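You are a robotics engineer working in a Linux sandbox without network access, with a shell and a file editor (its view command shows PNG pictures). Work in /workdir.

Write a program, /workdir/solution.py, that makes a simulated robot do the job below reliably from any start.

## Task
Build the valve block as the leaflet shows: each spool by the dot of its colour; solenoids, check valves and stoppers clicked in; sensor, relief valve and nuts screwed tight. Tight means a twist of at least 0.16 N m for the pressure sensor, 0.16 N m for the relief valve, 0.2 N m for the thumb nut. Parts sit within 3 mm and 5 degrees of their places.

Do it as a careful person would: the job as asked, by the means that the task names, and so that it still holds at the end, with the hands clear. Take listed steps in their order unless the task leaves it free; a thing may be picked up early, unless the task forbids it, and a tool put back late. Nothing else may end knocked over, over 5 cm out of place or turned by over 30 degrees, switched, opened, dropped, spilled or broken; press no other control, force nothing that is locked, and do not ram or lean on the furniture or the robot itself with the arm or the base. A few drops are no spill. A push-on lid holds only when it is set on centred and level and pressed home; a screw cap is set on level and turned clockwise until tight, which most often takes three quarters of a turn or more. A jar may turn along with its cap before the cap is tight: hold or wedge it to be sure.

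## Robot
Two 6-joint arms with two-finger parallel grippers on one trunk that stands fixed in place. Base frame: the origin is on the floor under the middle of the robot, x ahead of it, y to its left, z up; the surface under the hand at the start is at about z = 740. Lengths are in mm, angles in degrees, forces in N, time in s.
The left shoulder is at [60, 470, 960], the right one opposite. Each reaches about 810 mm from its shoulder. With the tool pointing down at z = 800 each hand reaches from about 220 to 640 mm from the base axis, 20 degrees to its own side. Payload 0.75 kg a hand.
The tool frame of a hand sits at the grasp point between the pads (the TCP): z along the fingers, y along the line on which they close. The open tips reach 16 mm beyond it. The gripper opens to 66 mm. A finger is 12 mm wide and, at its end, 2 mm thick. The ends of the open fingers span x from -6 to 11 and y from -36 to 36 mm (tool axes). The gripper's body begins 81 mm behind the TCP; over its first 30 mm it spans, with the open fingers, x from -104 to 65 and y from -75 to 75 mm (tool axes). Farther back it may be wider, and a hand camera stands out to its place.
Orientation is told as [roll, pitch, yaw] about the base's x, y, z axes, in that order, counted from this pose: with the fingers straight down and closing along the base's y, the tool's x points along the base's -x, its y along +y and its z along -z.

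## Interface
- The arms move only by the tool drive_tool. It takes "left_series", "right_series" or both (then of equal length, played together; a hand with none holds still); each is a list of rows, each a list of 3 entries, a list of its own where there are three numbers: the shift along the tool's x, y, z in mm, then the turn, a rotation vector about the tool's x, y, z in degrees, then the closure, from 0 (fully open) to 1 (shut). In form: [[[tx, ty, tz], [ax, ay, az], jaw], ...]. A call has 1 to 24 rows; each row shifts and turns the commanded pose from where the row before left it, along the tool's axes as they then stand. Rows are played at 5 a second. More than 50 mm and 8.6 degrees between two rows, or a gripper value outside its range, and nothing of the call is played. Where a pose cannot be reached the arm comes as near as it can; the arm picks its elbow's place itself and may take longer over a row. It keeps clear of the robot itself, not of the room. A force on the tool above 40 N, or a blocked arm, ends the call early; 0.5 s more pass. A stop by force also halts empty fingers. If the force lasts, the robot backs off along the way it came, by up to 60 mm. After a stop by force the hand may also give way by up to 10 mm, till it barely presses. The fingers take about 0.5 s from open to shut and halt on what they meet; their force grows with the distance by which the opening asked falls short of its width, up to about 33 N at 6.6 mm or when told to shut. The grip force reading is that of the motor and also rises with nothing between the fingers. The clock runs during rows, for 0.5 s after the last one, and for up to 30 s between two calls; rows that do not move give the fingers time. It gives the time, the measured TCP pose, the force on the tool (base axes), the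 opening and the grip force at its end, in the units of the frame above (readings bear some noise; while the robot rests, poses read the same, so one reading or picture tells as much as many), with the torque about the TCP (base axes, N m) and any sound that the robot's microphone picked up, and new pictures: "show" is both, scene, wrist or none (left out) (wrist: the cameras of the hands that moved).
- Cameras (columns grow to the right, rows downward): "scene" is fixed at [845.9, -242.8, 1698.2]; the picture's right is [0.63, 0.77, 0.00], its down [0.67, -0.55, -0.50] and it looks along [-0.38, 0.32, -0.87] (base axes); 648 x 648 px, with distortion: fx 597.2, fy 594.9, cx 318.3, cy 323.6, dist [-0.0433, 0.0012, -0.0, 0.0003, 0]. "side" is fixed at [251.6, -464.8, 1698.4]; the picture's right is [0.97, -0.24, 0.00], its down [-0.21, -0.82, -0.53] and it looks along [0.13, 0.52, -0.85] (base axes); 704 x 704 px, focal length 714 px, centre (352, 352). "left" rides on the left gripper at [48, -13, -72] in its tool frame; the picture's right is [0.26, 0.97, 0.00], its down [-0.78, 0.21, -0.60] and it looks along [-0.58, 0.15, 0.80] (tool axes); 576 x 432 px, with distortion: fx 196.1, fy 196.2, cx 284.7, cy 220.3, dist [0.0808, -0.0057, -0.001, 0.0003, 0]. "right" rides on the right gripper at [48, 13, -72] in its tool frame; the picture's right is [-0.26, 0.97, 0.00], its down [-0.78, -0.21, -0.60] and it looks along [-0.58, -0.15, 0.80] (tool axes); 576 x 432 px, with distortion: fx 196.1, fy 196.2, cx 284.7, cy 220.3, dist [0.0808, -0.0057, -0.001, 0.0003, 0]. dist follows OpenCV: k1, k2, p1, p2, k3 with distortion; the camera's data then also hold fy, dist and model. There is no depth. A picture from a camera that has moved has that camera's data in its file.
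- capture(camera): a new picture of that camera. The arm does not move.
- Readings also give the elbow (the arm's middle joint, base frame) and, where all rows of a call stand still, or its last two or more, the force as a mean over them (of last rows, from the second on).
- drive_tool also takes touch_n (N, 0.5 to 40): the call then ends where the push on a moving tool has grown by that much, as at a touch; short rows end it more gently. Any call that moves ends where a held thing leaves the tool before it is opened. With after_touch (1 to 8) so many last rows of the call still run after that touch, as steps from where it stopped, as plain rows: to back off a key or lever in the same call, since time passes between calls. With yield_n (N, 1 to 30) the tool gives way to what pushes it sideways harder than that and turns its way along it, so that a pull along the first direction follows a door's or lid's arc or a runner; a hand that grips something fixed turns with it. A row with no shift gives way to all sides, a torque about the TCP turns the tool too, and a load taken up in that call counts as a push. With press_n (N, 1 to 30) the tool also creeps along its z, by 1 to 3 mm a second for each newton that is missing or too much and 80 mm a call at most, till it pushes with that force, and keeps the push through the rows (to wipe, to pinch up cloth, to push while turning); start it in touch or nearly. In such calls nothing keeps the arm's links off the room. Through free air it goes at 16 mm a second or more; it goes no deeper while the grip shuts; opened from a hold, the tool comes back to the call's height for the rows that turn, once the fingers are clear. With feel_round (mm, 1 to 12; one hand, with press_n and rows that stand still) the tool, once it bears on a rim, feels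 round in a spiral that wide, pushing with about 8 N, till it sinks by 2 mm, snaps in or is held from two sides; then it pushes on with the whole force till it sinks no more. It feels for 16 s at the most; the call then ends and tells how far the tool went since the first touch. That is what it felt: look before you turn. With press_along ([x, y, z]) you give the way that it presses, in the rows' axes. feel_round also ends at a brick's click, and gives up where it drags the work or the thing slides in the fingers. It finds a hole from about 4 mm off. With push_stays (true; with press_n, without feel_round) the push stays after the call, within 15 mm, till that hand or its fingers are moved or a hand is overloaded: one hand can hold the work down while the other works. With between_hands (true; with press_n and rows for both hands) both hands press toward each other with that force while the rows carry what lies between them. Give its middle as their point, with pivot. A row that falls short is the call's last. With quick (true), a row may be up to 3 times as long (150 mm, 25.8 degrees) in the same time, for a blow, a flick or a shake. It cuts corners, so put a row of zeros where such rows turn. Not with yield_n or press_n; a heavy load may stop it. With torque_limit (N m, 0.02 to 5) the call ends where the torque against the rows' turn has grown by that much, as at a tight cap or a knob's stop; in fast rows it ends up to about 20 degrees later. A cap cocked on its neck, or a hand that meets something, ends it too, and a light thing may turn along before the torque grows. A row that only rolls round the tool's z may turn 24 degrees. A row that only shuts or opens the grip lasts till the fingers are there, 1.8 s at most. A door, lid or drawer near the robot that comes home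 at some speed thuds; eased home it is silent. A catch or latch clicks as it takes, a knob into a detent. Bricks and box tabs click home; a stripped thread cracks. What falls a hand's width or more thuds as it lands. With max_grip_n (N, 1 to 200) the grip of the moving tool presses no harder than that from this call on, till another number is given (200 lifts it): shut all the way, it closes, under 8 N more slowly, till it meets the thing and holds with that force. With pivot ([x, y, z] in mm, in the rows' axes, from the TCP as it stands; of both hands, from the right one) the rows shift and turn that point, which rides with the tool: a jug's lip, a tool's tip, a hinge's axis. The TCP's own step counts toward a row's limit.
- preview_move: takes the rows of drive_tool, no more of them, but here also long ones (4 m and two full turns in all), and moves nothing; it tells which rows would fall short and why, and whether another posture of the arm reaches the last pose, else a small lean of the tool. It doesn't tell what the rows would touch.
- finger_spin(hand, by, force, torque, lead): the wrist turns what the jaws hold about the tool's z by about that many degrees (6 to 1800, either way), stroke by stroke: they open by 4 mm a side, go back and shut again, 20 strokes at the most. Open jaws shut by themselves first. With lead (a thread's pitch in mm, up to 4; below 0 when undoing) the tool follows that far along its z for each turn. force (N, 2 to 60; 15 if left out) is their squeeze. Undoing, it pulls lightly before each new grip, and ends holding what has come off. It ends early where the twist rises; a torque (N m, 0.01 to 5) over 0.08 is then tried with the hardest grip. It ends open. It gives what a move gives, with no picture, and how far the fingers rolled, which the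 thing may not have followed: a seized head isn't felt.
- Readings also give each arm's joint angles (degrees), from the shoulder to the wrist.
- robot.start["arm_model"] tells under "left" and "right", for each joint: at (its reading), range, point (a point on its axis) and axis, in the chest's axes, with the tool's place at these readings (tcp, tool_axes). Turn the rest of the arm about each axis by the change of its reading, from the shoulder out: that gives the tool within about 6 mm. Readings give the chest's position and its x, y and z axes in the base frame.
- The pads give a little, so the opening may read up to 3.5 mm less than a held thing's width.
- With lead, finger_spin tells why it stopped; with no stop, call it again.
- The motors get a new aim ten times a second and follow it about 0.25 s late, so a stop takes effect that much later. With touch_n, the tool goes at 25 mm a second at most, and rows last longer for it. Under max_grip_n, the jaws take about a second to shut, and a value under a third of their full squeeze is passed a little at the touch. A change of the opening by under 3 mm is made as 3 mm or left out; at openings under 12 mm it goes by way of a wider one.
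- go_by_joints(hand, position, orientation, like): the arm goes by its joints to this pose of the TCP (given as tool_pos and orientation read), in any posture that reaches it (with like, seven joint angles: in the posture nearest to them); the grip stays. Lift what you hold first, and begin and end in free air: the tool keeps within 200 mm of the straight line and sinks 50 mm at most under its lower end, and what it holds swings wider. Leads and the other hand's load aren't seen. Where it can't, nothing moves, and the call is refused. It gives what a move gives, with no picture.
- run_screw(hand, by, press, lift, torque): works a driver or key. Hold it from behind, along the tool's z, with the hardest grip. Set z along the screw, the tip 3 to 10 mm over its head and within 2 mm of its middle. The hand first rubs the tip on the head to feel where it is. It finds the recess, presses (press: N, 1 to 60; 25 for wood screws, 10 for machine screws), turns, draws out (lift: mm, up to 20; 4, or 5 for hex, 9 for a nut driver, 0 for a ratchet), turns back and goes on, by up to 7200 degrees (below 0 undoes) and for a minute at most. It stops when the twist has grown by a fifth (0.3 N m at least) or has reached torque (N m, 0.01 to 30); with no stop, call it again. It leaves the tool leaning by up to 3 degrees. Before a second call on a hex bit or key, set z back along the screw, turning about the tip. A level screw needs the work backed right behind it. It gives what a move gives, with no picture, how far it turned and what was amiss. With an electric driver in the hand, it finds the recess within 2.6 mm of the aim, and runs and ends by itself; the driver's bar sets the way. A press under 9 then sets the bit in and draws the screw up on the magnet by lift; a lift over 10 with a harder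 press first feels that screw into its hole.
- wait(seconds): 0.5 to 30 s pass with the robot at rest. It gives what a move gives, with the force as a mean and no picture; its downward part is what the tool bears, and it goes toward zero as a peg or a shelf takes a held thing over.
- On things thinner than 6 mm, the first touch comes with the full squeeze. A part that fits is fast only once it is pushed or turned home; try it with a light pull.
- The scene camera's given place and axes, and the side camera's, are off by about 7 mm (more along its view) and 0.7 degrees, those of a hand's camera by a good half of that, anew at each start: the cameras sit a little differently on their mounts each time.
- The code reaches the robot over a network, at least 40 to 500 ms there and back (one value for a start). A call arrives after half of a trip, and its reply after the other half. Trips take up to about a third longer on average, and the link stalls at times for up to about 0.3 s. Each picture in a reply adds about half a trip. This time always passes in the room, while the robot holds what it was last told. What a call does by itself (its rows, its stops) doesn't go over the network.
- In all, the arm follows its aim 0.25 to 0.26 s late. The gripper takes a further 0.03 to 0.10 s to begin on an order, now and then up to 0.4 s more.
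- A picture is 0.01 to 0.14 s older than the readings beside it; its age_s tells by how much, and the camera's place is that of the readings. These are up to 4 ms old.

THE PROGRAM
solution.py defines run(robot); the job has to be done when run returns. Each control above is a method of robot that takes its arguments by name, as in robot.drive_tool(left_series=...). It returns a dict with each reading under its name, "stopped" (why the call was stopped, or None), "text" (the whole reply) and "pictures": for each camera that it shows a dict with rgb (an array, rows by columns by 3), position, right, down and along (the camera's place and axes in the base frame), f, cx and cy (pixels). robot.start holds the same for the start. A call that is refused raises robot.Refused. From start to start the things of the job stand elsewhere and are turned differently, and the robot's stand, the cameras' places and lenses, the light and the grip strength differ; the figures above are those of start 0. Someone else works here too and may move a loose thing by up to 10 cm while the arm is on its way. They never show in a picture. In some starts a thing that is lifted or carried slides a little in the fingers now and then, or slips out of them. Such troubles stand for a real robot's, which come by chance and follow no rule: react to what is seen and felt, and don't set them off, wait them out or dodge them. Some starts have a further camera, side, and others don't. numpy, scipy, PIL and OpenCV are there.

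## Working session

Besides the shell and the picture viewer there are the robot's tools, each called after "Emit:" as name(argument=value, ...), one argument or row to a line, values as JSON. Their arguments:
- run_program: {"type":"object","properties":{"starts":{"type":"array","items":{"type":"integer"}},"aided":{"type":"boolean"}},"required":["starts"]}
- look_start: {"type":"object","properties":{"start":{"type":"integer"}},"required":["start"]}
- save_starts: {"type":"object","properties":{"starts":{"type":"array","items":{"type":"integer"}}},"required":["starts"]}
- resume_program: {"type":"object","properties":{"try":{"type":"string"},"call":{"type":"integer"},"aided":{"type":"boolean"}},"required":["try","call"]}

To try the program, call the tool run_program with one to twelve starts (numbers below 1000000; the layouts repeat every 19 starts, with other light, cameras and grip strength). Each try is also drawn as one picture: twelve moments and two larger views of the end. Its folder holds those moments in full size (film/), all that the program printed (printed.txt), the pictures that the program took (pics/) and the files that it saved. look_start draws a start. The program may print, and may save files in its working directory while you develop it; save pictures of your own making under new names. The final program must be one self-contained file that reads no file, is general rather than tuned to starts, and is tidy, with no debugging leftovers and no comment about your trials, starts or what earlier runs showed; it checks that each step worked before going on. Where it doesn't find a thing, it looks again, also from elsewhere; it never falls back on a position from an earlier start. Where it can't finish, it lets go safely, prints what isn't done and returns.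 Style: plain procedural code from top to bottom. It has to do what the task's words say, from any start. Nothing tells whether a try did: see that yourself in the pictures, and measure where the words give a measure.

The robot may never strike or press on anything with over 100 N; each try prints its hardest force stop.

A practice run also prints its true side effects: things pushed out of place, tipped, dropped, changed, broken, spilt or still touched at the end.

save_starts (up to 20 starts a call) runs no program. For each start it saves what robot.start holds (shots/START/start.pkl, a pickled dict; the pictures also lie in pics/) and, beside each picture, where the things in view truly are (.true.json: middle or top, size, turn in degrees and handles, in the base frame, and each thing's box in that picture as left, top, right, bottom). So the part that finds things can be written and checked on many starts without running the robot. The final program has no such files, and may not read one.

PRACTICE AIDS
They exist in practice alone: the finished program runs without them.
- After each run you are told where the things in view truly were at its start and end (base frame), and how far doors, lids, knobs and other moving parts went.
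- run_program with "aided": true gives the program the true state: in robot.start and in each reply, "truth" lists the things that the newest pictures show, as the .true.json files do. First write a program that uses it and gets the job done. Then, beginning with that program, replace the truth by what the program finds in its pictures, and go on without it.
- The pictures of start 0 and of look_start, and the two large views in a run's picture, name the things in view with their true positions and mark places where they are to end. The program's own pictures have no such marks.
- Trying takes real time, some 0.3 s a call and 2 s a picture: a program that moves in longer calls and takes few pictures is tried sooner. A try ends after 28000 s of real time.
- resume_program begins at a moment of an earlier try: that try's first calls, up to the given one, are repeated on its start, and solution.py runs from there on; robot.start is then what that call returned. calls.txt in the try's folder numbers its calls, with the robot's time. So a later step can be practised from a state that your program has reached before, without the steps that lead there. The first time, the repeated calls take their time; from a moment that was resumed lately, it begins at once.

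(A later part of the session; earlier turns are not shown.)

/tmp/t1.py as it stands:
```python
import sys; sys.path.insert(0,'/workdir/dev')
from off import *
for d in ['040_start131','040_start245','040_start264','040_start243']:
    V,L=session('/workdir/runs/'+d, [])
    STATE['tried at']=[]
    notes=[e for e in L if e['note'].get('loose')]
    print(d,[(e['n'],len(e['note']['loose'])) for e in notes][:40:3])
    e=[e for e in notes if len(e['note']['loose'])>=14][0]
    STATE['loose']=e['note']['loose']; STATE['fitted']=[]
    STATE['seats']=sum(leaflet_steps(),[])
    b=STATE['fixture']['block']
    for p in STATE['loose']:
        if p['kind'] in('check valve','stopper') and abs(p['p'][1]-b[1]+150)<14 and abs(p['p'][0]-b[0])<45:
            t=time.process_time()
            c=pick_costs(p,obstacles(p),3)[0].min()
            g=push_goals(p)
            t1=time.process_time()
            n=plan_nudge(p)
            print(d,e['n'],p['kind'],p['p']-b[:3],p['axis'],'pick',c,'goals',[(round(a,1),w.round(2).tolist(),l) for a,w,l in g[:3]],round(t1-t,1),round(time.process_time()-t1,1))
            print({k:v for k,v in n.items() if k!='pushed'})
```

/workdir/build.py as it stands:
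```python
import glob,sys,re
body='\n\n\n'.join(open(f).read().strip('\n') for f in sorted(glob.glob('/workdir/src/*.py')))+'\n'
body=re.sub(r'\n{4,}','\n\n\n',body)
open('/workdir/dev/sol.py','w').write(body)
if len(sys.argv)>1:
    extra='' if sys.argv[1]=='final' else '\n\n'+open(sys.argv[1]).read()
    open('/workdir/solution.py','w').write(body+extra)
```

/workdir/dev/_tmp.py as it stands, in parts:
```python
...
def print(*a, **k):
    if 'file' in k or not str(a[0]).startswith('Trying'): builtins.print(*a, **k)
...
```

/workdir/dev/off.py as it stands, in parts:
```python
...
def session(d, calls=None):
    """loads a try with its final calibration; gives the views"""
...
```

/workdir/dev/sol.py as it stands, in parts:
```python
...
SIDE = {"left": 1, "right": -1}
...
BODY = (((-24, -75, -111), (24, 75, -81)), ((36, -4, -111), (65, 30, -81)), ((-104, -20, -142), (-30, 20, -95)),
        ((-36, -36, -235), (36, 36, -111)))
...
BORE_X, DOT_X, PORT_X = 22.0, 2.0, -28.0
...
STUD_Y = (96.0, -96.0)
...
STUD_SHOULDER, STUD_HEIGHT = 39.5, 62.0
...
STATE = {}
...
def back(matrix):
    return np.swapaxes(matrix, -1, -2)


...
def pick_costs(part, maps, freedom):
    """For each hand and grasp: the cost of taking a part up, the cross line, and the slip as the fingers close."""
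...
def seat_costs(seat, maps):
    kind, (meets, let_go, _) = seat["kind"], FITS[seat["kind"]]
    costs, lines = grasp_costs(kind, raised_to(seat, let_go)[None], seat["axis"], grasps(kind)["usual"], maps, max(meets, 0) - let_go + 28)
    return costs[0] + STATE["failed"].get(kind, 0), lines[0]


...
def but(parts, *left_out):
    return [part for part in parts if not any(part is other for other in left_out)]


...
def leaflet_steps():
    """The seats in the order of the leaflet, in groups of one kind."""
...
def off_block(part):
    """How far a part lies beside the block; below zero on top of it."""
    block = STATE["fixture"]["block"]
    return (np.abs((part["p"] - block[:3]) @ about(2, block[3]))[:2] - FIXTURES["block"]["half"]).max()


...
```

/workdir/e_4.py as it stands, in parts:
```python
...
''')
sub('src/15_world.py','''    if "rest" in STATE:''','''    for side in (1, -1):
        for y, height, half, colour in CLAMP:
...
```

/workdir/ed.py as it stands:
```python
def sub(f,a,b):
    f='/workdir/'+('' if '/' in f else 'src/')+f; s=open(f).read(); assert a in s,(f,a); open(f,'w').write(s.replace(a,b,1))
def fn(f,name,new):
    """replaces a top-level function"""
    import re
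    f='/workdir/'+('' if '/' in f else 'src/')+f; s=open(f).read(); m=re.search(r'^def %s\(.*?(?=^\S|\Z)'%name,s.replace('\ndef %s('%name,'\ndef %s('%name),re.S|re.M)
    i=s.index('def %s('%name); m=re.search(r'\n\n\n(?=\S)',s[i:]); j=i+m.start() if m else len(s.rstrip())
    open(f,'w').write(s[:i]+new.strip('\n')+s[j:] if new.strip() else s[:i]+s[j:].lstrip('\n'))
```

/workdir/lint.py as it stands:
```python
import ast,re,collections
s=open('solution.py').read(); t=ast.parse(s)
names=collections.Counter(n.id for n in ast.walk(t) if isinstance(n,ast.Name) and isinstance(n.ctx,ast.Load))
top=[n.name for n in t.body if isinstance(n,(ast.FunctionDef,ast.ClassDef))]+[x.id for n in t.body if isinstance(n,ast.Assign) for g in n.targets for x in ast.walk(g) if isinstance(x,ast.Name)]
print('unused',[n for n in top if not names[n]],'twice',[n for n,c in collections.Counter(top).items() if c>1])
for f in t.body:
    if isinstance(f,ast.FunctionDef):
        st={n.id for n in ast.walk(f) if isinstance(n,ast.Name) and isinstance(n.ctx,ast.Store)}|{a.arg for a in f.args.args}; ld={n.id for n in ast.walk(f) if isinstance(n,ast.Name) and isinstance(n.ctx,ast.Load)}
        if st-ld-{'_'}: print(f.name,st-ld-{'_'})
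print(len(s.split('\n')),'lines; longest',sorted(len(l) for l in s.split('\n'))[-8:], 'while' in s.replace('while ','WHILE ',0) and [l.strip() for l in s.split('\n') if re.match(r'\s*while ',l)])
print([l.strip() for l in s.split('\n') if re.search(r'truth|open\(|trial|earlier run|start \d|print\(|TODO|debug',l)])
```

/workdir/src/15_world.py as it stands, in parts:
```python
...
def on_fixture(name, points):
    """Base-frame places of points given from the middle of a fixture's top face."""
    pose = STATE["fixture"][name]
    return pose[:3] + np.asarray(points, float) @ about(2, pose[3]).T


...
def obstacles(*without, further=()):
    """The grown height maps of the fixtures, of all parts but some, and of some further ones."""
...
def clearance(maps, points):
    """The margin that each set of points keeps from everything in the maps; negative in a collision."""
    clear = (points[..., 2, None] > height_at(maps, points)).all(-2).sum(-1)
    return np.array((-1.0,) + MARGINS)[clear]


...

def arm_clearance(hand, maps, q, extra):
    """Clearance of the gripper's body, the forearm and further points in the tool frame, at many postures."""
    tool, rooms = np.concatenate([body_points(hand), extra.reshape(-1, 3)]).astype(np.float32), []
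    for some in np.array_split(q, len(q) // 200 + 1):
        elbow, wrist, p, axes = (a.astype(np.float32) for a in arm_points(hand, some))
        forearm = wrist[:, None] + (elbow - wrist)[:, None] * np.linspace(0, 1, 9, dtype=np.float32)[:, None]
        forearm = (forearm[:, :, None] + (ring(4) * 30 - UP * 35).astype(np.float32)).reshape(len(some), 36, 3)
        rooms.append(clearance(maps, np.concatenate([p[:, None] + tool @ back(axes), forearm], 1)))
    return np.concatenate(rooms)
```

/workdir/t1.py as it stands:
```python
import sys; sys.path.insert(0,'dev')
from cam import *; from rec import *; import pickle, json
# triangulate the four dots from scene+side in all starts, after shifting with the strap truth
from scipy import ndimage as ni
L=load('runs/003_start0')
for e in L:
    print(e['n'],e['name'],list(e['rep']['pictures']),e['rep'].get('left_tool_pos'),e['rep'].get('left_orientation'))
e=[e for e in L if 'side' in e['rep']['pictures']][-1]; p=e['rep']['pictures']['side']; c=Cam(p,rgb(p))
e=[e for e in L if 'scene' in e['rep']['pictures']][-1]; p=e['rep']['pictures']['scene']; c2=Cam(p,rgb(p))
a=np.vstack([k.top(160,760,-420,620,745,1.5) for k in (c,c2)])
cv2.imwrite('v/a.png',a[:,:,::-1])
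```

```bash
cd /workdir; cp -r src bak/src_j; python3 - <<'E'
from ed import *
sub('15_world.py','''def arm_clearance(hand, maps, q, extra):
''','''def stud_clearance(hand, p, axes):
    """Clearance of the gripper's body from the studs, which are thin enough to pass between its points."""
    studs = on_fixture("block", [(BORE_X, y, STUD_HEIGHT - down) for y in STUD_Y for down in (3.7, 16)])
    studs = ((studs - p[:, None]) @ axes * [1, -SIDE[hand], 1])[:, :, None]
    low, high = np.array(BODY).transpose(1, 0, 2)
    return 1.5 * (np.linalg.norm(studs - np.clip(studs, low, high), axis=-1).min((1, 2)) - 3.7)


def arm_clearance(hand, maps, q, extra):
''')
sub('15_world.py','''        rooms.append(clearance(maps, np.concatenate([p[:, None] + tool @ back(axes), forearm], 1)))
''','''        room = clearance(maps, np.concatenate([p[:, None] + tool @ back(axes), forearm], 1))
        rooms.append(np.clip(stud_clearance(hand, p, axes), -1, room))
''')
E
python3 build.py; grep -n "arm_clearance" src/*.py
cat > /tmp/t2.py <<'E'
import sys; sys.path.insert(0,'/workdir/dev')
from off import *
d=sys.argv[1]
V,L=session('/workdir/runs/'+d, [])
STATE['tried at']=[]
STATE['fitted']=[]
steps=leaflet_steps(); STATE['seats']=sum(steps,[])
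b=STATE['fixture']['block']
real=sol.stud_clearance
def both(f):
    sol.stud_clearance=lambda h,p,a: np.full(len(p),99.); x=f()
    sol.stud_clearance=real; return x,f()
out=[]
for p in STATE['loose']:
    if off_block(p)<90:
        x,y=both(lambda: pick_costs(p,obstacles(p),3)[0].min())
        if abs(x-y)>0.05: out.append('pick %s %s %.1f->%.1f'%(p['kind'],(p['p']-b[:3]).round(),x,y))
done=[]
STATE['loose']=[]
for seats in steps:
    for s in seats:
        m=obstacles(further=done+but(seats,s))
        x,y=both(lambda: seat_costs(s,m)[0])
        k=np.isfinite(x)&(x<x.min()+4)
        if np.abs(x[k]-np.minimum(y[k],99)).max(initial=0)>0.05: out.append('seat %s %.1f->%.1f n%d/%d'%(s['kind'],x.min(),y.min(),(np.abs(x[k]-y[k])>0.05).sum(),k.sum()))
    done+=seats
print(d,int(d.split('start')[1])%19,out)
E
nproc; for d in 033_start95 033_start96 033_start97 033_start98 033_start99 029_start81 029_start82 029_start83 032_start84 032_start85 029_start86 032_start87 033_start88 033_start89 033_start90 033_start91 033_start92 041_start131 041_start245 041_start264 041_start283 040_start243 033_start94; do echo $d; done | timeout 300 xargs -P 6 -n 1 python3 /tmp/t2.py 2>&1 | tail -40
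```

```text
src/15_world.py:143:def arm_clearance(hand, maps, q, extra):
src/20_motion.py:189:    room = arm_clearance(hand, maps, drooping.reshape(-1, 6), extra).reshape(len(q), -1)
src/50_plan.py:93:            body = arm_clearance(hand, maps, q[good], np.zeros((0, 3)))
src/55_looking.py:45:        good = good[arm_clearance(hand, maps, q[good], finger_points(FULL_OPENING)[:, ::2]) >= MARGINS[-1]]
src/55_looking.py:137:        q = q[arm_clearance(hand, maps, q, finger_points(FULL_OPENING)[:, ::2]) >= MARGINS[-1]]
src/60_handling.py:31:    roomy = arm_clearance(hand, obstacles(), hover[None], finger_points(FULL_OPENING))[0] >= 8
2
033_start98 3 []
033_start96 1 ['seat solenoid 1.7->1.7 n1/20']
033_start97 2 []
033_start99 4 []
033_start95 0 []
029_start81 5 []
/tmp/t2.py:17: RuntimeWarning: invalid value encountered in scalar subtract
  if abs(x-y)>0.05: out.append('pick %s %s %.1f->%.1f'%(p['kind'],(p['p']-b[:3]).round(),x,y))
029_start82 6 []
032_start84 8 []
032_start87 11 []
029_start86 10 []
032_start85 9 ['seat solenoid 1.2->1.2 n1/19']
029_start83 7 ['seat solenoid 1.5->1.5 n2/22']
033_start88 12 []
033_start89 13 []
033_start91 15 ['seat solenoid 0.4->0.4 n1/34', 'seat solenoid 0.4->0.4 n1/34']
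041_start131 17 ['pick check valve [  10. -148.  -51.] 11.3->13.9']
033_start90 14 []
033_start92 16 []
041_start245 17 ['pick check valve [  10. -150.  -48.] 10.4->11.3']
041_start264 17 ['pick check valve [   9. -149.  -48.] 13.2->15.6']
041_start283 17 []
040_start243 15 ['seat solenoid 0.4->0.4 n1/31', 'seat solenoid 0.4->0.4 n1/33']
033_start94 18 []
```

```bash
cd /workdir; sed -i "s/for d in \[.*\]:/for d in ['041_start131','041_start245','041_start264','041_start283']:/" /tmp/t1.py; python3 /tmp/t1.py 2>&1 | cut -c1-250; python3 build.py final; python3 lint.py; cp solution.py bak/final_3.py; cp -r src bak/src_k; wc solution.py
```

```text
041_start131 [(36, 18), (45, 18), (50, 18)]
041_start131 36 check valve [   9.87 -148.22  -50.78] [ 0.99 -0.02  0.16] pick 13.864331245422363 goals [(np.float64(8.0), [-1.0, -0.0, 0.0], np.float64(106.0)), (np.float64(8.1), [-1.0, -0.0, 0.0], np.float64(118.0)), (np.float64(8.6), [1.0, 0.0, 0.
{'cost': np.float64(12.805896069986364), 'hand': 'right', 'shift': array([-106.  ,   -0.44,    0.  ]), 'path': array([[ 489.18, -245.04,  763.27],
       [ 373.18, -245.52,  763.27]]), 'axes': array([[-0.26, -0.97,  0.02],
       [-0.96,  0.26,  0.08],
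       [-0.09,  0.  , -1.  ]])}
041_start245 [(38, 18), (46, 18), (52, 18)]
041_start245 38 check valve [   9.65 -150.02  -48.32] [ 1.   -0.01  0.  ] pick 11.332676887512207 goals [(np.float64(8.0), [-1.0, -0.0, 0.0], np.float64(94.0)), (np.float64(8.0), [-1.0, -0.0, 0.0], np.float64(106.0)), (np.float64(8.1), [-1.0, -0.0, 0
{'cost': np.float64(13.25623938744538), 'hand': 'right', 'shift': array([-94.  ,  -0.29,   0.  ]), 'path': array([[ 488.67, -244.71,  763.27],
       [ 384.67, -245.03,  763.27]]), 'axes': array([[-0.26, -0.97,  0.02],
       [-0.96,  0.26,  0.08],
       [-0.09,  0.  , -1.  ]])}
041_start264 [(36, 18), (40, 18), (51, 18)]
041_start264 36 check valve [   9.26 -149.33  -48.44] [ 0.98 -0.18  0.  ] pick 15.579349060058593 goals [(np.float64(7.9), [-1.0, -0.0, 0.0], np.float64(94.0)), (np.float64(8.0), [-1.0, -0.0, 0.0], np.float64(106.0)), (np.float64(8.1), [-1.0, -0.0, 0
{'cost': np.float64(13.734663389255887), 'hand': 'right', 'shift': array([-94.  ,  -0.42,   0.  ]), 'path': array([[ 488.47, -246.66,  763.43],
       [ 384.47, -247.12,  763.43]]), 'axes': array([[-0.25, -0.97,  0.07],
       [-0.93,  0.26,  0.25],
       [-0.26,  0.  , -0.97]])}
041_start283 [(36, 18), (47, 18)]
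041_start283 36 check valve [   9.46 -150.22  -48.33] [ 0.98 -0.07  0.2 ] pick 13.118819236755371 goals [(np.float64(7.9), [-1.0, -0.01, 0.0], np.float64(106.0)), (np.float64(8.0), [-1.0, -0.01, 0.0], np.float64(94.0)), (np.float64(8.1), [-1.0, -0.01
{'cost': np.float64(13.218517372927934), 'hand': 'right', 'shift': array([-106.  ,   -0.56,    0.  ]), 'path': array([[ 489.5 , -244.78,  763.27],
       [ 373.5 , -245.39,  763.27]]), 'axes': array([[-0.26, -0.97,  0.02],
       [-0.96,  0.26,  0.08],
       [-0.09,  0.  , -1.  ]])}
unused ['run'] twice []
2677 lines; longest [137, 137, 137, 139, 139, 139, 140, 140] []
['print("The %s is tight after %.0f degrees." % (kind, part["turned"]))', 'print("Trying again:", trouble)', 'print("Trying again:", trouble)', 'print("Trying again:", trouble)', 'print("Nothing is fitted:", trouble)', 'print("Not done: " + ", ".join(seat["kind"] for seat in left) if left else "The valve block is built.")']
  2676  17739 137886 solution.py
```

Emit:
run_program(
  starts=[139,140,141,142,143,144,145,146,147,148,149,150],
)

```text
start 139: the program ran to its end; ended at 1224 s after 505 calls; force stops 0; side effects: none; picture: runs/042_start139/film.png
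truly, at the start (base frame, mm): red spool middle [353.0, 356.0, 764.0], turned -17.0 degrees; blue spool middle [372.0, 556.0, 764.0], turned -135.0 degrees; red spool middle [388.0, 295.0, 764.0], turned -86.0 degrees; blue spool middle [361.0, 409.0, 764.0], turned 171.0 degrees; oil strainer middle [590.0, -241.0, 763.0], turned 7.0 degrees; retaining strap middle [320.0, 100.0, 758.0], turned -90.0 degrees; shift solenoid middle [367.0, 231.0, 754.0], turned 88.0 degrees; shift solenoid middle [581.0, 360.0, 754.0], turned -48.0 degrees; shift solenoid middle [584.0, 302.0, 754.0], turned -31.0 degrees; shift solenoid middle [314.0, 284.0, 754.0], turned 77.0 degrees; check valve middle [458.0, -130.0, 759.0], turned -90.0 degrees; port stopper middle [338.0, -223.0, 751.0], turned -70.0 degrees; thumb nut middle [396.0, -126.0, 753.0], turned -20.0 degrees; check valve middle [416.0, -214.0, 748.0], turned -135.0 degrees; port stopper middle [702.0, -274.0, 751.0], turned -106.0 degrees; thumb nut middle [555.0, -338.0, 753.0], turned 18.0 degrees
truly, at the end (base frame, mm): red spool middle [467.0, 78.0, 784.0], turned -38.0 degrees; blue spool middle [467.0, 122.0, 784.0], turned 174.0 degrees; red spool middle [467.0, 166.0, 784.0], turned -115.0 degrees; blue spool middle [467.0, 34.0, 784.0], turned -68.0 degrees; oil strainer middle [590.0, -241.0, 763.0], turned 7.0 degrees; retaining strap middle [467.0, 100.0, 840.0], turned -90.0 degrees; shift solenoid middle [467.0, 34.0, 820.0], turned 112.0 degrees; shift solenoid middle [467.0, 122.0, 820.0], turned 133.0 degrees; shift solenoid middle [467.0, 166.0, 820.0], turned 39.0 degrees; shift solenoid middle [467.0, 78.0, 820.0], turned -150.0 degrees; check valve middle [458.0, -130.0, 759.0],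 turned -90.0 degrees; port stopper middle [338.0, -223.0, 751.0], turned -70.0 degrees; thumb nut middle [467.0, 4.0, 857.0], turned -36.0 degrees; check valve middle [416.0, -214.0, 748.0], turned -135.0 degrees; port stopper middle [702.0, -274.0, 751.0], turned -106.0 degrees; thumb nut middle [467.0, 196.0, 857.0], turned -41.0 degrees
The nut is tight after 2438 degrees.
Trying again: the nut is not in its seat
Not done: nut, strainer, sensor, relief valve, check valve, check valve, stopper, stopper

start 140: the program ran to its end; ended at 1714 s after 736 calls; force stops 1, the hardest at 40 N; side effects: none; picture: runs/042_start140/film.png
truly, at the start (base frame, mm): red spool middle [394.0, 100.0, 764.0], turned -50.0 degrees; blue spool middle [368.0, 393.0, 764.0], turned 112.0 degrees; red spool middle [336.0, 183.0, 764.0], turned 121.0 degrees; blue spool middle [437.0, 148.0, 764.0], turned -3.0 degrees; oil strainer middle [398.0, -191.0, 763.0], turned 37.0 degrees; retaining strap middle [370.0, -50.0, 758.0], turned -90.0 degrees; shift solenoid middle [334.0, 103.0, 754.0], turned 151.0 degrees; shift solenoid middle [611.0, -12.0, 754.0], turned -48.0 degrees; shift solenoid middle [619.0, -160.0, 754.0], turned -137.0 degrees; shift solenoid middle [625.0, 370.0, 754.0], turned 86.0 degrees; check valve middle [306.0, -176.0, 748.0], turned 150.0 degrees; port stopper middle [671.0, -258.0, 751.0], turned -118.0 degrees; thumb nut middle [467.0, -337.0, 753.0], turned -24.0 degrees; check valve middle [378.0, -304.0, 748.0], turned -79.0 degrees; port stopper middle [546.0, -200.0, 755.0], turned 142.0 degrees; thumb nut middle [592.0, -438.0, 769.0], turned 104.0 degrees
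truly, at the end (base frame, mm): red spool middle [517.0, -72.0, 784.0], turned -72.0 degrees; blue spool middle [517.0, -28.0, 784.0], turned -85.0 degrees; red spool middle [517.0, 16.0, 784.0], turned 98.0 degrees; blue spool middle [517.0, -116.0, 784.0], turned -98.0 degrees; oil strainer middle [467.0, 40.0, 784.0], turned 99.0 degrees; retaining strap middle [517.0, -50.0, 840.0], turned -90.0 degrees; shift solenoid middle [517.0, 16.0, 820.0], turned 91.0 degrees; shift solenoid middle [517.0, -72.0, 820.0], turned 13.0 degrees; shift solenoid middle [517.0, -116.0, 820.0], turned -81.0 degrees; shift solenoid middle [517.0, -28.0, 820.0], turned 54.0 degrees; check valve middle [467.0, -104.0, 793.0], turned 150.0 degrees; port stopper middle [467.0, -68.0, 798.0], turned -98.0 degrees; thumb nut middle [517.0, -146.0, 857.0], turned -33.0 degrees; check valve middle [467.0, 4.0, 793.0], turned -113.0 degrees; port stopper middle [467.0, -32.0, 798.0], turned -150.0 degrees; thumb nut middle [517.0, 46.0, 857.0], turned -147.0 degrees
Trying again: the solenoid slipped in the fingers
Trying again: the solenoid did not go in
The nut is tight after 2182 degrees.
The nut is tight after 2212 degrees.
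The sensor is tight after 1095 degrees.
The relief valve is tight after 1102 degrees.
Trying again: the stopper is not in its seat
Trying again: the arm was stopped on its way: stopped in row 7 (right hand): the held thing left the tool; the commanded pose is now the measured one
The valve block is built.

start 141: the program ran to its end; ended at 1471 s after 739 calls; force stops 0; side effects: none; picture: runs/042_start141/film.png
truly, at the start (base frame, mm): red spool middle [291.0, 252.0, 764.0], turned 92.0 degrees; blue spool middle [455.0, 529.0, 764.0], turned 20.0 degrees; red spool middle [390.0, 274.0, 764.0], turned 11.0 degrees; blue spool middle [320.0, 383.0, 764.0], turned -161.0 degrees; oil strainer middle [406.0, -305.0, 763.0], turned -53.0 degrees; retaining strap middle [319.0, 100.0, 758.0], turned -88.0 degrees; shift solenoid middle [564.0, 85.0, 754.0], turned 29.0 degrees; shift solenoid middle [368.0, 521.0, 754.0], turned 87.0 degrees; shift solenoid middle [343.0, 214.0, 754.0], turned -172.0 degrees; shift solenoid middle [338.0, 300.0, 754.0], turned 107.0 degrees; check valve middle [371.0, -37.0, 748.0], turned 63.0 degrees; port stopper middle [347.0, -260.0, 751.0], turned 9.0 degrees; thumb nut middle [477.0, -198.0, 769.0], turned 129.0 degrees; check valve middle [293.0, -189.0, 748.0], turned 53.0 degrees; port stopper middle [559.0, -215.0, 751.0], turned 140.0 degrees; thumb nut middle [546.0, -38.0, 753.0], turned -112.0 degrees
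truly, at the end (base frame, mm): red spool middle [467.0, 166.0, 784.0], turned 84.0 degrees; blue spool middle [467.0, 122.0, 784.0], turned -25.0 degrees; red spool middle [467.0, 78.0, 784.0], turned -7.0 degrees; blue spool middle [467.0, 34.0, 784.0], turned -49.0 degrees; retaining strap middle [467.0, 99.0, 840.0], turned -90.0 degrees; shift solenoid middle [467.0, 166.0, 820.0], turned 101.0 degrees; shift solenoid middle [467.0, 34.0, 820.0], turned 67.0 degrees; shift solenoid middle [467.0, 78.0, 820.0], turned -101.0 degrees; shift solenoid middle [467.0, 122.0, 820.0], turned -133.0 degrees; check valve middle [417.0, 154.0, 793.0], turned -152.0 degrees; port stopper middle [417.0, 82.0, 798.0], turned 160.0 degrees; thumb nut middle [467.0, 4.0, 857.0], turned 116.0 degrees; check valve middle [417.0, 46.0, 793.0], turned 115.0 degrees; port stopper middle [417.0, 118.0, 798.0], turned -156.0 degrees; thumb nut middle [467.0, 196.0, 857.0], turned -117.0 degrees; pressure sensor middle [417.0, 190.0, 815.0], turned -134.0 degrees
The nut is tight after 2258 degrees.
The nut is tight after 2182 degrees.
Trying again: the sensor did not go in
The sensor is tight after 1095 degrees.
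The relief valve is tight after 1088 degrees.
The valve block is built.

start 142: the program ran to its end; ended at 1412 s after 689 calls; force stops 0; side effects: none; picture: runs/042_start142/film.png
truly, at the start (base frame, mm): red spool middle [381.0, 208.0, 764.0], turned 73.0 degrees; blue spool middle [392.0, 436.0, 764.0], turned -103.0 degrees; red spool middle [510.0, 238.0, 768.0], turned -90.0 degrees; blue spool middle [453.0, 342.0, 764.0], turned 123.0 degrees; oil strainer middle [324.0, -359.0, 763.0], turned 111.0 degrees; retaining strap middle [370.0, 50.0, 758.0], turned -90.0 degrees; shift solenoid middle [328.0, 440.0, 754.0], turned -133.0 degrees; shift solenoid middle [615.0, 256.0, 754.0], turned -2.0 degrees; shift solenoid middle [450.0, 210.0, 757.0], turned -165.0 degrees; shift solenoid middle [741.0, 422.0, 754.0], turned 35.0 degrees; check valve middle [467.0, -194.0, 748.0], turned -122.0 degrees; port stopper middle [422.0, -202.0, 751.0], turned 151.0 degrees; thumb nut middle [533.0, -183.0, 769.0], turned -46.0 degrees; check valve middle [508.0, -228.0, 759.0], turned -90.0 degrees; port stopper middle [368.0, -92.0, 751.0], turned 162.0 degrees; thumb nut middle [372.0, -180.0, 753.0], turned 172.0 degrees
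truly, at the end (base frame, mm): red spool middle [517.0, 116.0, 784.0], turned 19.0 degrees; blue spool middle [517.0, -16.0, 784.0], turned 14.0 degrees; red spool middle [517.0, 28.0, 784.0], turned -102.0 degrees; blue spool middle [517.0, 72.0, 784.0], turned 102.0 degrees; oil strainer middle [467.0, 140.0, 784.0], turned -18.0 degrees; retaining strap middle [517.0, 50.0, 840.0], turned -90.0 degrees; shift solenoid middle [517.0, -16.0, 820.0], turned 96.0 degrees; shift solenoid middle [517.0, 28.0, 820.0], turned 108.0 degrees; shift solenoid middle [517.0, 72.0, 820.0], turned -69.0 degrees; shift solenoid middle [517.0, 116.0, 820.0], turned -19.0 degrees; check valve middle [467.0, -4.0, 794.0], turned 124.0 degrees; port stopper middle [467.0, 32.0, 798.0], turned 14.0 degrees; thumb nut middle [517.0, -46.0, 857.0], turned -65.0 degrees; check valve middle [467.0, 104.0, 794.0], turned -164.0 degrees; port stopper middle [467.0, 68.0, 798.0], turned 175.0 degrees; thumb nut middle [517.0, 146.0, 857.0], turned -88.0 degrees
The nut is tight after 2258 degrees.
The nut is tight after 2190 degrees.
The sensor is tight after 1095 degrees.
The relief valve is tight after 1110 degrees.
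The valve block is built.

start 143: the program ran to its end; ended at 1577 s after 664 calls; force stops 0; side effects: none; picture: runs/042_start143/film.png
truly, at the start (base frame, mm): red spool middle [341.0, 63.0, 764.0], turned -148.0 degrees; blue spool middle [373.0, 256.0, 764.0], turned -48.0 degrees; red spool middle [267.0, -10.0, 764.0], turned -67.0 degrees; blue spool middle [521.0, 231.0, 764.0], turned 88.0 degrees; oil strainer middle [348.0, -210.0, 759.0], turned 89.0 degrees; retaining strap middle [320.0, -200.0, 758.0], turned -90.0 degrees; shift solenoid middle [708.0, 148.0, 754.0], turned -29.0 degrees; shift solenoid middle [598.0, -131.0, 754.0], turned 100.0 degrees; shift solenoid middle [559.0, -238.0, 754.0], turned 18.0 degrees; shift solenoid middle [611.0, 136.0, 754.0], turned 161.0 degrees; check valve middle [402.0, -356.0, 748.0], turned -40.0 degrees; port stopper middle [382.0, -532.0, 751.0], turned -44.0 degrees; thumb nut middle [574.0, -322.0, 753.0], turned 31.0 degrees; check valve middle [458.0, -478.0, 759.0], turned -90.0 degrees; port stopper middle [343.0, -408.0, 751.0], turned 29.0 degrees; thumb nut middle [313.0, -358.0, 753.0], turned 30.0 degrees
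truly, at the end (base frame, mm): red spool middle [467.0, -134.0, 784.0], turned -157.0 degrees; blue spool middle [467.0, -266.0, 784.0], turned 168.0 degrees; red spool middle [467.0, -222.0, 784.0], turned -105.0 degrees; blue spool middle [467.0, -178.0, 784.0], turned 34.0 degrees; oil strainer middle [417.0, -110.0, 784.0], turned 138.0 degrees; retaining strap middle [467.0, -200.0, 840.0], turned -90.0 degrees; shift solenoid middle [467.0, -222.0, 820.0], turned -102.0 degrees; shift solenoid middle [467.0, -178.0, 820.0], turned -11.0 degrees; shift solenoid middle [467.0, -266.0, 820.0], turned 101.0 degrees; shift solenoid middle [467.0, -134.0, 820.0], turned 97.0 degrees; check valve middle [417.0, -146.0, 794.0], turned -103.0 degrees; port stopper middle [417.0, -182.0, 798.0], turned -14.0 degrees; thumb nut middle [467.0, -104.0, 857.0], turned 24.0 degrees; check valve middle [417.0, -254.0, 793.0], turned 54.0 degrees; port stopper middle [417.0, -218.0, 798.0], turned 22.0 degrees; thumb nut middle [467.0, -296.0, 857.0], turned 9.0 degrees
Trying again: the arm was stopped on its way: stopped in row 8 (left hand): the held thing left the tool; the commanded pose is now the measured one
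The nut is tight after 2198 degrees.
The nut is tight after 2228 degrees.
The sensor is tight after 1095 degrees.
The relief valve is tight after 1095 degrees.
The valve block is built.

start 144: the program ran to its end; ended at 1483 s after 650 calls; force stops 0; side effects: none; picture: runs/042_start144/film.png
truly, at the start (base frame, mm): red spool middle [355.0, 233.0, 764.0], turned 95.0 degrees; blue spool middle [460.0, 462.0, 768.0], turned -90.0 degrees; red spool middle [469.0, 242.0, 760.0], turned 72.0 degrees; blue spool middle [414.0, 472.0, 764.0], turned 36.0 degrees; oil strainer middle [635.0, 148.0, 763.0], turned 77.0 degrees; retaining strap middle [320.0, 100.0, 758.0], turned -90.0 degrees; shift solenoid middle [469.0, 588.0, 754.0], turned -18.0 degrees; shift solenoid middle [294.0, 282.0, 754.0], turned -9.0 degrees; shift solenoid middle [571.0, 155.0, 754.0], turned 97.0 degrees; shift solenoid middle [292.0, 364.0, 754.0], turned 102.0 degrees; check valve middle [354.0, -107.0, 748.0], turned 115.0 degrees; port stopper middle [624.0, -95.0, 751.0], turned -15.0 degrees; thumb nut middle [418.0, -345.0, 753.0], turned 163.0 degrees; check valve middle [303.0, -159.0, 748.0], turned 73.0 degrees; port stopper middle [400.0, -120.0, 751.0], turned -164.0 degrees; thumb nut middle [605.0, -260.0, 753.0], turned 168.0 degrees
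truly, at the end (base frame, mm): red spool middle [467.0, 78.0, 784.0], turned 89.0 degrees; blue spool middle [467.0, 34.0, 784.0], turned -149.0 degrees; red spool middle [467.0, 166.0, 784.0], turned -149.0 degrees; blue spool middle [467.0, 122.0, 784.0], turned -2.0 degrees; oil strainer middle [417.0, 190.0, 783.0], turned 69.0 degrees; retaining strap middle [467.0, 100.0, 840.0], turned -90.0 degrees; shift solenoid middle [467.0, 166.0, 820.0], turned 83.0 degrees; shift solenoid middle [467.0, 78.0, 820.0], turned 61.0 degrees; shift solenoid middle [467.0, 122.0, 820.0], turned 92.0 degrees; shift solenoid middle [467.0, 34.0, 820.0], turned 171.0 degrees; check valve middle [417.0, 46.0, 793.0], turned 171.0 degrees; port stopper middle [417.0, 118.0, 798.0], turned 2.0 degrees; thumb nut middle [467.0, 196.0, 857.0], turned 63.0 degrees; check valve middle [417.0, 154.0, 794.0], turned 82.0 degrees; port stopper middle [417.0, 82.0, 798.0], turned 168.0 degrees; thumb nut middle [467.0, 4.0, 857.0], turned 135.0 degrees
Trying again: the arm was stopped on its way: stopped in row 4 (left hand): the held thing left the tool; the commanded pose is now the measured one
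The nut is tight after 2340 degrees.
The nut is tight after 2190 degrees.
The sensor is tight after 1102 degrees.
The relief valve is tight after 1095 degrees.
The valve block is built.

start 145: the program ran to its end; ended at 1353 s after 636 calls; force stops 1, the hardest at 40 N; side effects: none; picture: runs/042_start145/film.png
truly, at the start (base frame, mm): red spool middle [289.0, 297.0, 764.0], turned 126.0 degrees; blue spool middle [391.0, 477.0, 764.0], turned -18.0 degrees; red spool middle [459.0, 253.0, 764.0], turned -22.0 degrees; blue spool middle [364.0, 396.0, 764.0], turned 58.0 degrees; oil strainer middle [395.0, -103.0, 763.0], turned 3.0 degrees; retaining strap middle [320.0, 100.0, 758.0], turned -90.0 degrees; shift solenoid middle [381.0, 326.0, 754.0], turned -176.0 degrees; shift solenoid middle [288.0, 437.0, 754.0], turned 73.0 degrees; shift solenoid middle [621.0, 363.0, 754.0], turned -129.0 degrees; shift solenoid middle [545.0, 103.0, 754.0], turned -106.0 degrees; check valve middle [374.0, -57.0, 748.0], turned -71.0 degrees; port stopper middle [264.0, -59.0, 751.0], turned 146.0 degrees; thumb nut middle [416.0, -158.0, 753.0], turned -120.0 degrees; check valve middle [318.0, -125.0, 748.0], turned -151.0 degrees; port stopper middle [361.0, -278.0, 751.0], turned -162.0 degrees; thumb nut middle [559.0, -291.0, 754.0], turned 106.0 degrees
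truly, at the end (base frame, mm): red spool middle [467.0, 78.0, 784.0], turned 119.0 degrees; blue spool middle [467.0, 122.0, 784.0], turned -53.0 degrees; red spool middle [467.0, 166.0, 784.0], turned -90.0 degrees; blue spool middle [467.0, 34.0, 784.0], turned -15.0 degrees; oil strainer middle [417.0, 190.0, 784.0], turned 140.0 degrees; retaining strap middle [467.0, 100.0, 840.0], turned -90.0 degrees; shift solenoid middle [467.0, 34.0, 820.0], turned 115.0 degrees; shift solenoid middle [467.0, 166.0, 820.0], turned -113.0 degrees; shift solenoid middle [467.0, 122.0, 820.0], turned -136.0 degrees; shift solenoid middle [467.0, 78.0, 820.0], turned 86.0 degrees; check valve middle [417.0, 46.0, 793.0], turned 124.0 degrees; port stopper middle [417.0, 82.0, 798.0], turned -136.0 degrees; thumb nut middle [467.0, 4.0, 857.0], turned -106.0 degrees; check valve middle [417.0, 154.0, 793.0], turned -152.0 degrees; port stopper middle [417.0, 118.0, 798.0], turned 99.0 degrees; thumb nut middle [467.0, 196.0, 857.0], turned 157.0 degrees
The nut is tight after 2235 degrees.
The nut is tight after 2205 degrees.
The sensor is tight after 1095 degrees.
The relief valve is tight after 1102 degrees.
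The valve block is built.

start 146: the program ran to its end; ended at 1367 s after 645 calls; force stops 0; side effects: none; picture: runs/042_start146/film.png
truly, at the start (base frame, mm): red spool middle [275.0, 31.0, 764.0], turned -162.0 degrees; blue spool middle [426.0, 191.0, 764.0], turned -174.0 degrees; red spool middle [271.0, -99.0, 764.0], turned -114.0 degrees; blue spool middle [274.0, 91.0, 764.0], turned -143.0 degrees; oil strainer middle [566.0, -171.0, 763.0], turned 45.0 degrees; retaining strap middle [320.0, -200.0, 758.0], turned -90.0 degrees; shift solenoid middle [373.0, 259.0, 754.0], turned -98.0 degrees; shift solenoid middle [638.0, 138.0, 754.0], turned 136.0 degrees; shift solenoid middle [280.0, -30.0, 754.0], turned 140.0 degrees; shift solenoid middle [337.0, 48.0, 754.0], turned -40.0 degrees; check valve middle [286.0, -348.0, 748.0], turned -92.0 degrees; port stopper middle [275.0, -443.0, 751.0], turned -170.0 degrees; thumb nut middle [580.0, -388.0, 753.0], turned 4.0 degrees; check valve middle [268.0, -507.0, 748.0], turned -23.0 degrees; port stopper middle [354.0, -452.0, 751.0], turned 126.0 degrees; thumb nut middle [607.0, -321.0, 753.0], turned -130.0 degrees
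truly, at the end (base frame, mm): red spool middle [467.0, -222.0, 784.0], turned 160.0 degrees; blue spool middle [467.0, -266.0, 784.0], turned -24.0 degrees; red spool middle [467.0, -134.0, 784.0], turned -88.0 degrees; blue spool middle [467.0, -178.0, 784.0], turned -175.0 degrees; oil strainer middle [417.0, -110.0, 784.0], turned 44.0 degrees; retaining strap middle [467.0, -200.0, 840.0], turned -90.0 degrees; shift solenoid middle [467.0, -134.0, 820.0], turned 94.0 degrees; shift solenoid middle [467.0, -178.0, 820.0], turned 24.0 degrees; shift solenoid middle [467.0, -222.0, 820.0], turned 134.0 degrees; shift solenoid middle [467.0, -266.0, 820.0], turned 96.0 degrees; check valve middle [417.0, -254.0, 793.0], turned 128.0 degrees; port stopper middle [417.0, -182.0, 798.0], turned -166.0 degrees; thumb nut middle [467.0, -296.0, 857.0], turned -3.0 degrees; check valve middle [417.0, -146.0, 794.0], turned -148.0 degrees; port stopper middle [417.0, -218.0, 798.0], turned 126.0 degrees; thumb nut middle [467.0, -104.0, 857.0], turned -96.0 degrees
The nut is tight after 2205 degrees.
The nut is tight after 2182 degrees.
The sensor is tight after 1102 degrees.
The relief valve is tight after 1102 degrees.
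The valve block is built.

start 147: the program ran to its end; ended at 1507 s after 622 calls; force stops 0; side effects: none; picture: runs/042_start147/film.png
truly, at the start (base frame, mm): red spool middle [460.0, 346.0, 768.0], turned -90.0 degrees; blue spool middle [471.0, 515.0, 764.0], turned -11.0 degrees; red spool middle [375.0, 292.0, 764.0], turned 34.0 degrees; blue spool middle [382.0, 365.0, 764.0], turned -171.0 degrees; oil strainer middle [578.0, -206.0, 763.0], turned 162.0 degrees; retaining strap middle [320.0, 100.0, 758.0], turned -90.0 degrees; shift solenoid middle [360.0, 442.0, 754.0], turned 126.0 degrees; shift solenoid middle [312.0, 356.0, 754.0], turned 33.0 degrees; shift solenoid middle [530.0, 174.0, 757.0], turned 23.0 degrees; shift solenoid middle [303.0, 271.0, 754.0], turned -32.0 degrees; check valve middle [416.0, -134.0, 748.0], turned -42.0 degrees; port stopper middle [360.0, -124.0, 751.0], turned -81.0 degrees; thumb nut middle [418.0, -303.0, 753.0], turned 3.0 degrees; check valve middle [458.0, -178.0, 759.0], turned -90.0 degrees; port stopper middle [520.0, -337.0, 751.0], turned -137.0 degrees; thumb nut middle [306.0, -172.0, 753.0], turned 174.0 degrees
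truly, at the end (base frame, mm): red spool middle [467.0, 166.0, 784.0], turned -165.0 degrees; blue spool middle [467.0, 122.0, 784.0], turned -54.0 degrees; red spool middle [467.0, 78.0, 784.0], turned 19.0 degrees; blue spool middle [467.0, 34.0, 784.0], turned 122.0 degrees; oil strainer middle [417.0, 190.0, 784.0], turned 132.0 degrees; retaining strap middle [467.0, 100.0, 840.0], turned -90.0 degrees; shift solenoid middle [467.0, 122.0, 820.0], turned 83.0 degrees; shift solenoid middle [467.0, 78.0, 820.0], turned 60.0 degrees; shift solenoid middle [467.0, 34.0, 820.0], turned 93.0 degrees; shift solenoid middle [467.0, 166.0, 820.0], turned 81.0 degrees; check valve middle [417.0, 46.0, 794.0], turned 170.0 degrees; port stopper middle [417.0, 118.0, 798.0], turned -66.0 degrees; thumb nut middle [467.0, 196.0, 857.0], turned 42.0 degrees; check valve middle [417.0, 154.0, 794.0], turned -173.0 degrees; port stopper middle [417.0, 82.0, 798.0], turned -134.0 degrees; thumb nut middle [467.0, 4.0, 857.0], turned 98.0 degrees
Trying again: the arm was stopped on its way: stopped in row 5 (left hand): the held thing left the tool; the commanded pose is now the measured one
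The nut is tight after 2272 degrees.
The nut is tight after 2198 degrees.
The sensor is tight after 1110 degrees.
The relief valve is tight after 1095 degrees.
The valve block is built.

start 148: the program ran to its end; ended at 1368 s after 642 calls; force stops 0; side effects: none; picture: runs/042_start148/film.png
truly, at the start (base frame, mm): red spool middle [273.0, 271.0, 764.0], turned -98.0 degrees; blue spool middle [389.0, 370.0, 764.0], turned -138.0 degrees; red spool middle [366.0, 119.0, 764.0], turned 28.0 degrees; blue spool middle [423.0, 292.0, 764.0], turned 131.0 degrees; oil strainer middle [366.0, -181.0, 763.0], turned -94.0 degrees; retaining strap middle [320.0, 0.0, 758.0], turned -90.0 degrees; shift solenoid middle [635.0, 182.0, 754.0], turned 26.0 degrees; shift solenoid middle [537.0, 423.0, 754.0], turned 53.0 degrees; shift solenoid middle [290.0, 161.0, 754.0], turned -136.0 degrees; shift solenoid middle [621.0, 371.0, 754.0], turned -37.0 degrees; check valve middle [608.0, -36.0, 748.0], turned -128.0 degrees; port stopper middle [260.0, -235.0, 751.0], turned 145.0 degrees; thumb nut middle [603.0, -97.0, 753.0], turned 94.0 degrees; check valve middle [458.0, -278.0, 759.0], turned -90.0 degrees; port stopper middle [455.0, -150.0, 752.0], turned 147.0 degrees; thumb nut middle [331.0, -223.0, 753.0], turned -27.0 degrees
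truly, at the end (base frame, mm): red spool middle [467.0, 66.0, 784.0], turned -140.0 degrees; blue spool middle [467.0, -66.0, 784.0], turned -10.0 degrees; red spool middle [467.0, -22.0, 784.0], turned -2.0 degrees; blue spool middle [467.0, 22.0, 784.0], turned 108.0 degrees; oil strainer middle [417.0, 90.0, 784.0], turned 72.0 degrees; retaining strap middle [467.0, 0.0, 840.0], turned -90.0 degrees; shift solenoid middle [467.0, -22.0, 820.0], turned 86.0 degrees; shift solenoid middle [467.0, 22.0, 820.0], turned -173.0 degrees; shift solenoid middle [467.0, 66.0, 820.0], turned 93.0 degrees; shift solenoid middle [467.0, -66.0, 820.0], turned 102.0 degrees; check valve middle [417.0, 54.0, 794.0], turned -116.0 degrees; port stopper middle [417.0, -18.0, 798.0], turned -102.0 degrees; thumb nut middle [467.0, 96.0, 857.0], turned 63.0 degrees; check valve middle [417.0, -54.0, 793.0], turned 15.0 degrees; port stopper middle [417.0, 18.0, 798.0], turned 94.0 degrees; thumb nut middle [467.0, -96.0, 857.0], turned -48.0 degrees
The nut is tight after 2175 degrees.
The nut is tight after 2205 degrees.
The sensor is tight after 1110 degrees.
Trying again: the relief valve did not go in
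The relief valve is tight after 1080 degrees.
The valve block is built.

start 149: the program ran to its end; ended at 1408 s after 665 calls; force stops 0; side effects: none; picture: runs/042_start149/film.png
truly, at the start (base frame, mm): red spool middle [460.0, 146.0, 768.0], turned -90.0 degrees; blue spool middle [580.0, 283.0, 764.0], turned -119.0 degrees; red spool middle [456.0, 53.0, 764.0], turned -7.0 degrees; blue spool middle [367.0, 205.0, 764.0], turned 15.0 degrees; oil strainer middle [551.0, -167.0, 763.0], turned 162.0 degrees; retaining strap middle [320.0, -100.0, 758.0], turned -90.0 degrees; shift solenoid middle [612.0, 149.0, 754.0], turned -107.0 degrees; shift solenoid middle [348.0, 145.0, 754.0], turned 97.0 degrees; shift solenoid middle [588.0, 43.0, 754.0], turned -62.0 degrees; shift solenoid middle [572.0, -47.0, 754.0], turned 49.0 degrees; check valve middle [293.0, -253.0, 748.0], turned 121.0 degrees; port stopper middle [326.0, -393.0, 751.0], turned 109.0 degrees; thumb nut middle [487.0, -225.0, 765.0], turned 72.0 degrees; check valve middle [380.0, -294.0, 748.0], turned 71.0 degrees; port stopper middle [425.0, -548.0, 751.0], turned 178.0 degrees; thumb nut middle [568.0, -255.0, 753.0], turned 170.0 degrees
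truly, at the end (base frame, mm): red spool middle [467.0, -122.0, 784.0], turned 165.0 degrees; blue spool middle [467.0, -78.0, 784.0], turned -172.0 degrees; red spool middle [467.0, -34.0, 784.0], turned 9.0 degrees; blue spool middle [467.0, -166.0, 784.0], turned -136.0 degrees; oil strainer middle [417.0, -10.0, 784.0], turned 132.0 degrees; retaining strap middle [468.0, -100.0, 840.0], turned -90.0 degrees; shift solenoid middle [467.0, -122.0, 820.0], turned -64.0 degrees; shift solenoid middle [467.0, -78.0, 820.0], turned 142.0 degrees; shift solenoid middle [467.0, -166.0, 820.0], turned -101.0 degrees; shift solenoid middle [467.0, -34.0, 820.0], turned 92.0 degrees; check valve middle [417.0, -154.0, 793.0], turned 97.0 degrees; port stopper middle [417.0, -118.0, 798.0], turned -91.0 degrees; thumb nut middle [467.0, -4.0, 857.0], turned 7.0 degrees; check valve middle [417.0, -46.0, 793.0], turned -117.0 degrees; port stopper middle [417.0, -82.0, 798.0], turned -168.0 degrees; thumb nut middle [467.0, -196.0, 857.0], turned 165.0 degrees
Trying again: the solenoid did not go in
The nut is tight after 2190 degrees.
The nut is tight after 2190 degrees.
The sensor is tight after 1118 degrees.
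The relief valve is tight after 1095 degrees.
The valve block is built.

start 150: the program ran to its end; ended at 1654 s after 723 calls; force stops 0; side effects: none; picture: runs/042_start150/film.png
truly, at the start (base frame, mm): red spool middle [351.0, 111.0, 764.0], turned -116.0 degrees; blue spool middle [554.0, 317.0, 764.0], turned 138.0 degrees; red spool middle [392.0, 97.0, 764.0], turned 19.0 degrees; blue spool middle [269.0, 163.0, 764.0], turned 166.0 degrees; oil strainer middle [348.0, -399.0, 763.0], turned 4.0 degrees; retaining strap middle [320.0, -100.0, 758.0], turned -90.0 degrees; shift solenoid middle [273.0, 68.0, 754.0], turned -86.0 degrees; shift solenoid middle [668.0, 111.0, 754.0], turned -4.0 degrees; shift solenoid middle [300.0, 328.0, 754.0], turned 7.0 degrees; shift solenoid middle [624.0, 195.0, 754.0], turned -32.0 degrees; check valve middle [455.0, -250.0, 748.0], turned -131.0 degrees; port stopper middle [614.0, -352.0, 751.0], turned 102.0 degrees; thumb nut middle [503.0, -346.0, 769.0], turned 64.0 degrees; check valve middle [567.0, -371.0, 748.0], turned 41.0 degrees; port stopper middle [303.0, -277.0, 751.0], turned 69.0 degrees; thumb nut middle [508.0, -535.0, 753.0], turned 82.0 degrees
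truly, at the end (base frame, mm): red spool middle [467.0, -34.0, 784.0], turned -130.0 degrees; blue spool middle [467.0, -166.0, 784.0], turned 15.0 degrees; red spool middle [467.0, -122.0, 784.0], turned 0.0 degrees; blue spool middle [467.0, -78.0, 784.0], turned 136.0 degrees; oil strainer middle [417.0, -10.0, 784.0], turned 27.0 degrees; retaining strap middle [468.0, -100.0, 840.0], turned -90.0 degrees; shift solenoid middle [467.0, -166.0, 820.0], turned -107.0 degrees; shift solenoid middle [467.0, -122.0, 820.0], turned -79.0 degrees; shift solenoid middle [467.0, -78.0, 820.0], turned 142.0 degrees; shift solenoid middle [467.0, -34.0, 820.0], turned 86.0 degrees; check valve middle [417.0, -46.0, 793.0], turned -146.0 degrees; port stopper middle [417.0, -118.0, 798.0], turned 85.0 degrees; thumb nut middle [467.0, -4.0, 857.0], turned 67.0 degrees; check valve middle [417.0, -154.0, 793.0], turned 103.0 degrees; port stopper middle [417.0, -82.0, 798.0], turned 39.0 degrees; thumb nut middle [467.0, -196.0, 857.0], turned 90.0 degrees
The nut is tight after 2235 degrees.
The nut is tight after 2220 degrees.
The sensor is tight after 1072 degrees.
The relief valve is tight after 1095 degrees.
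Trying again: the fingers did not get down beside the check valve
The valve block is built.
```

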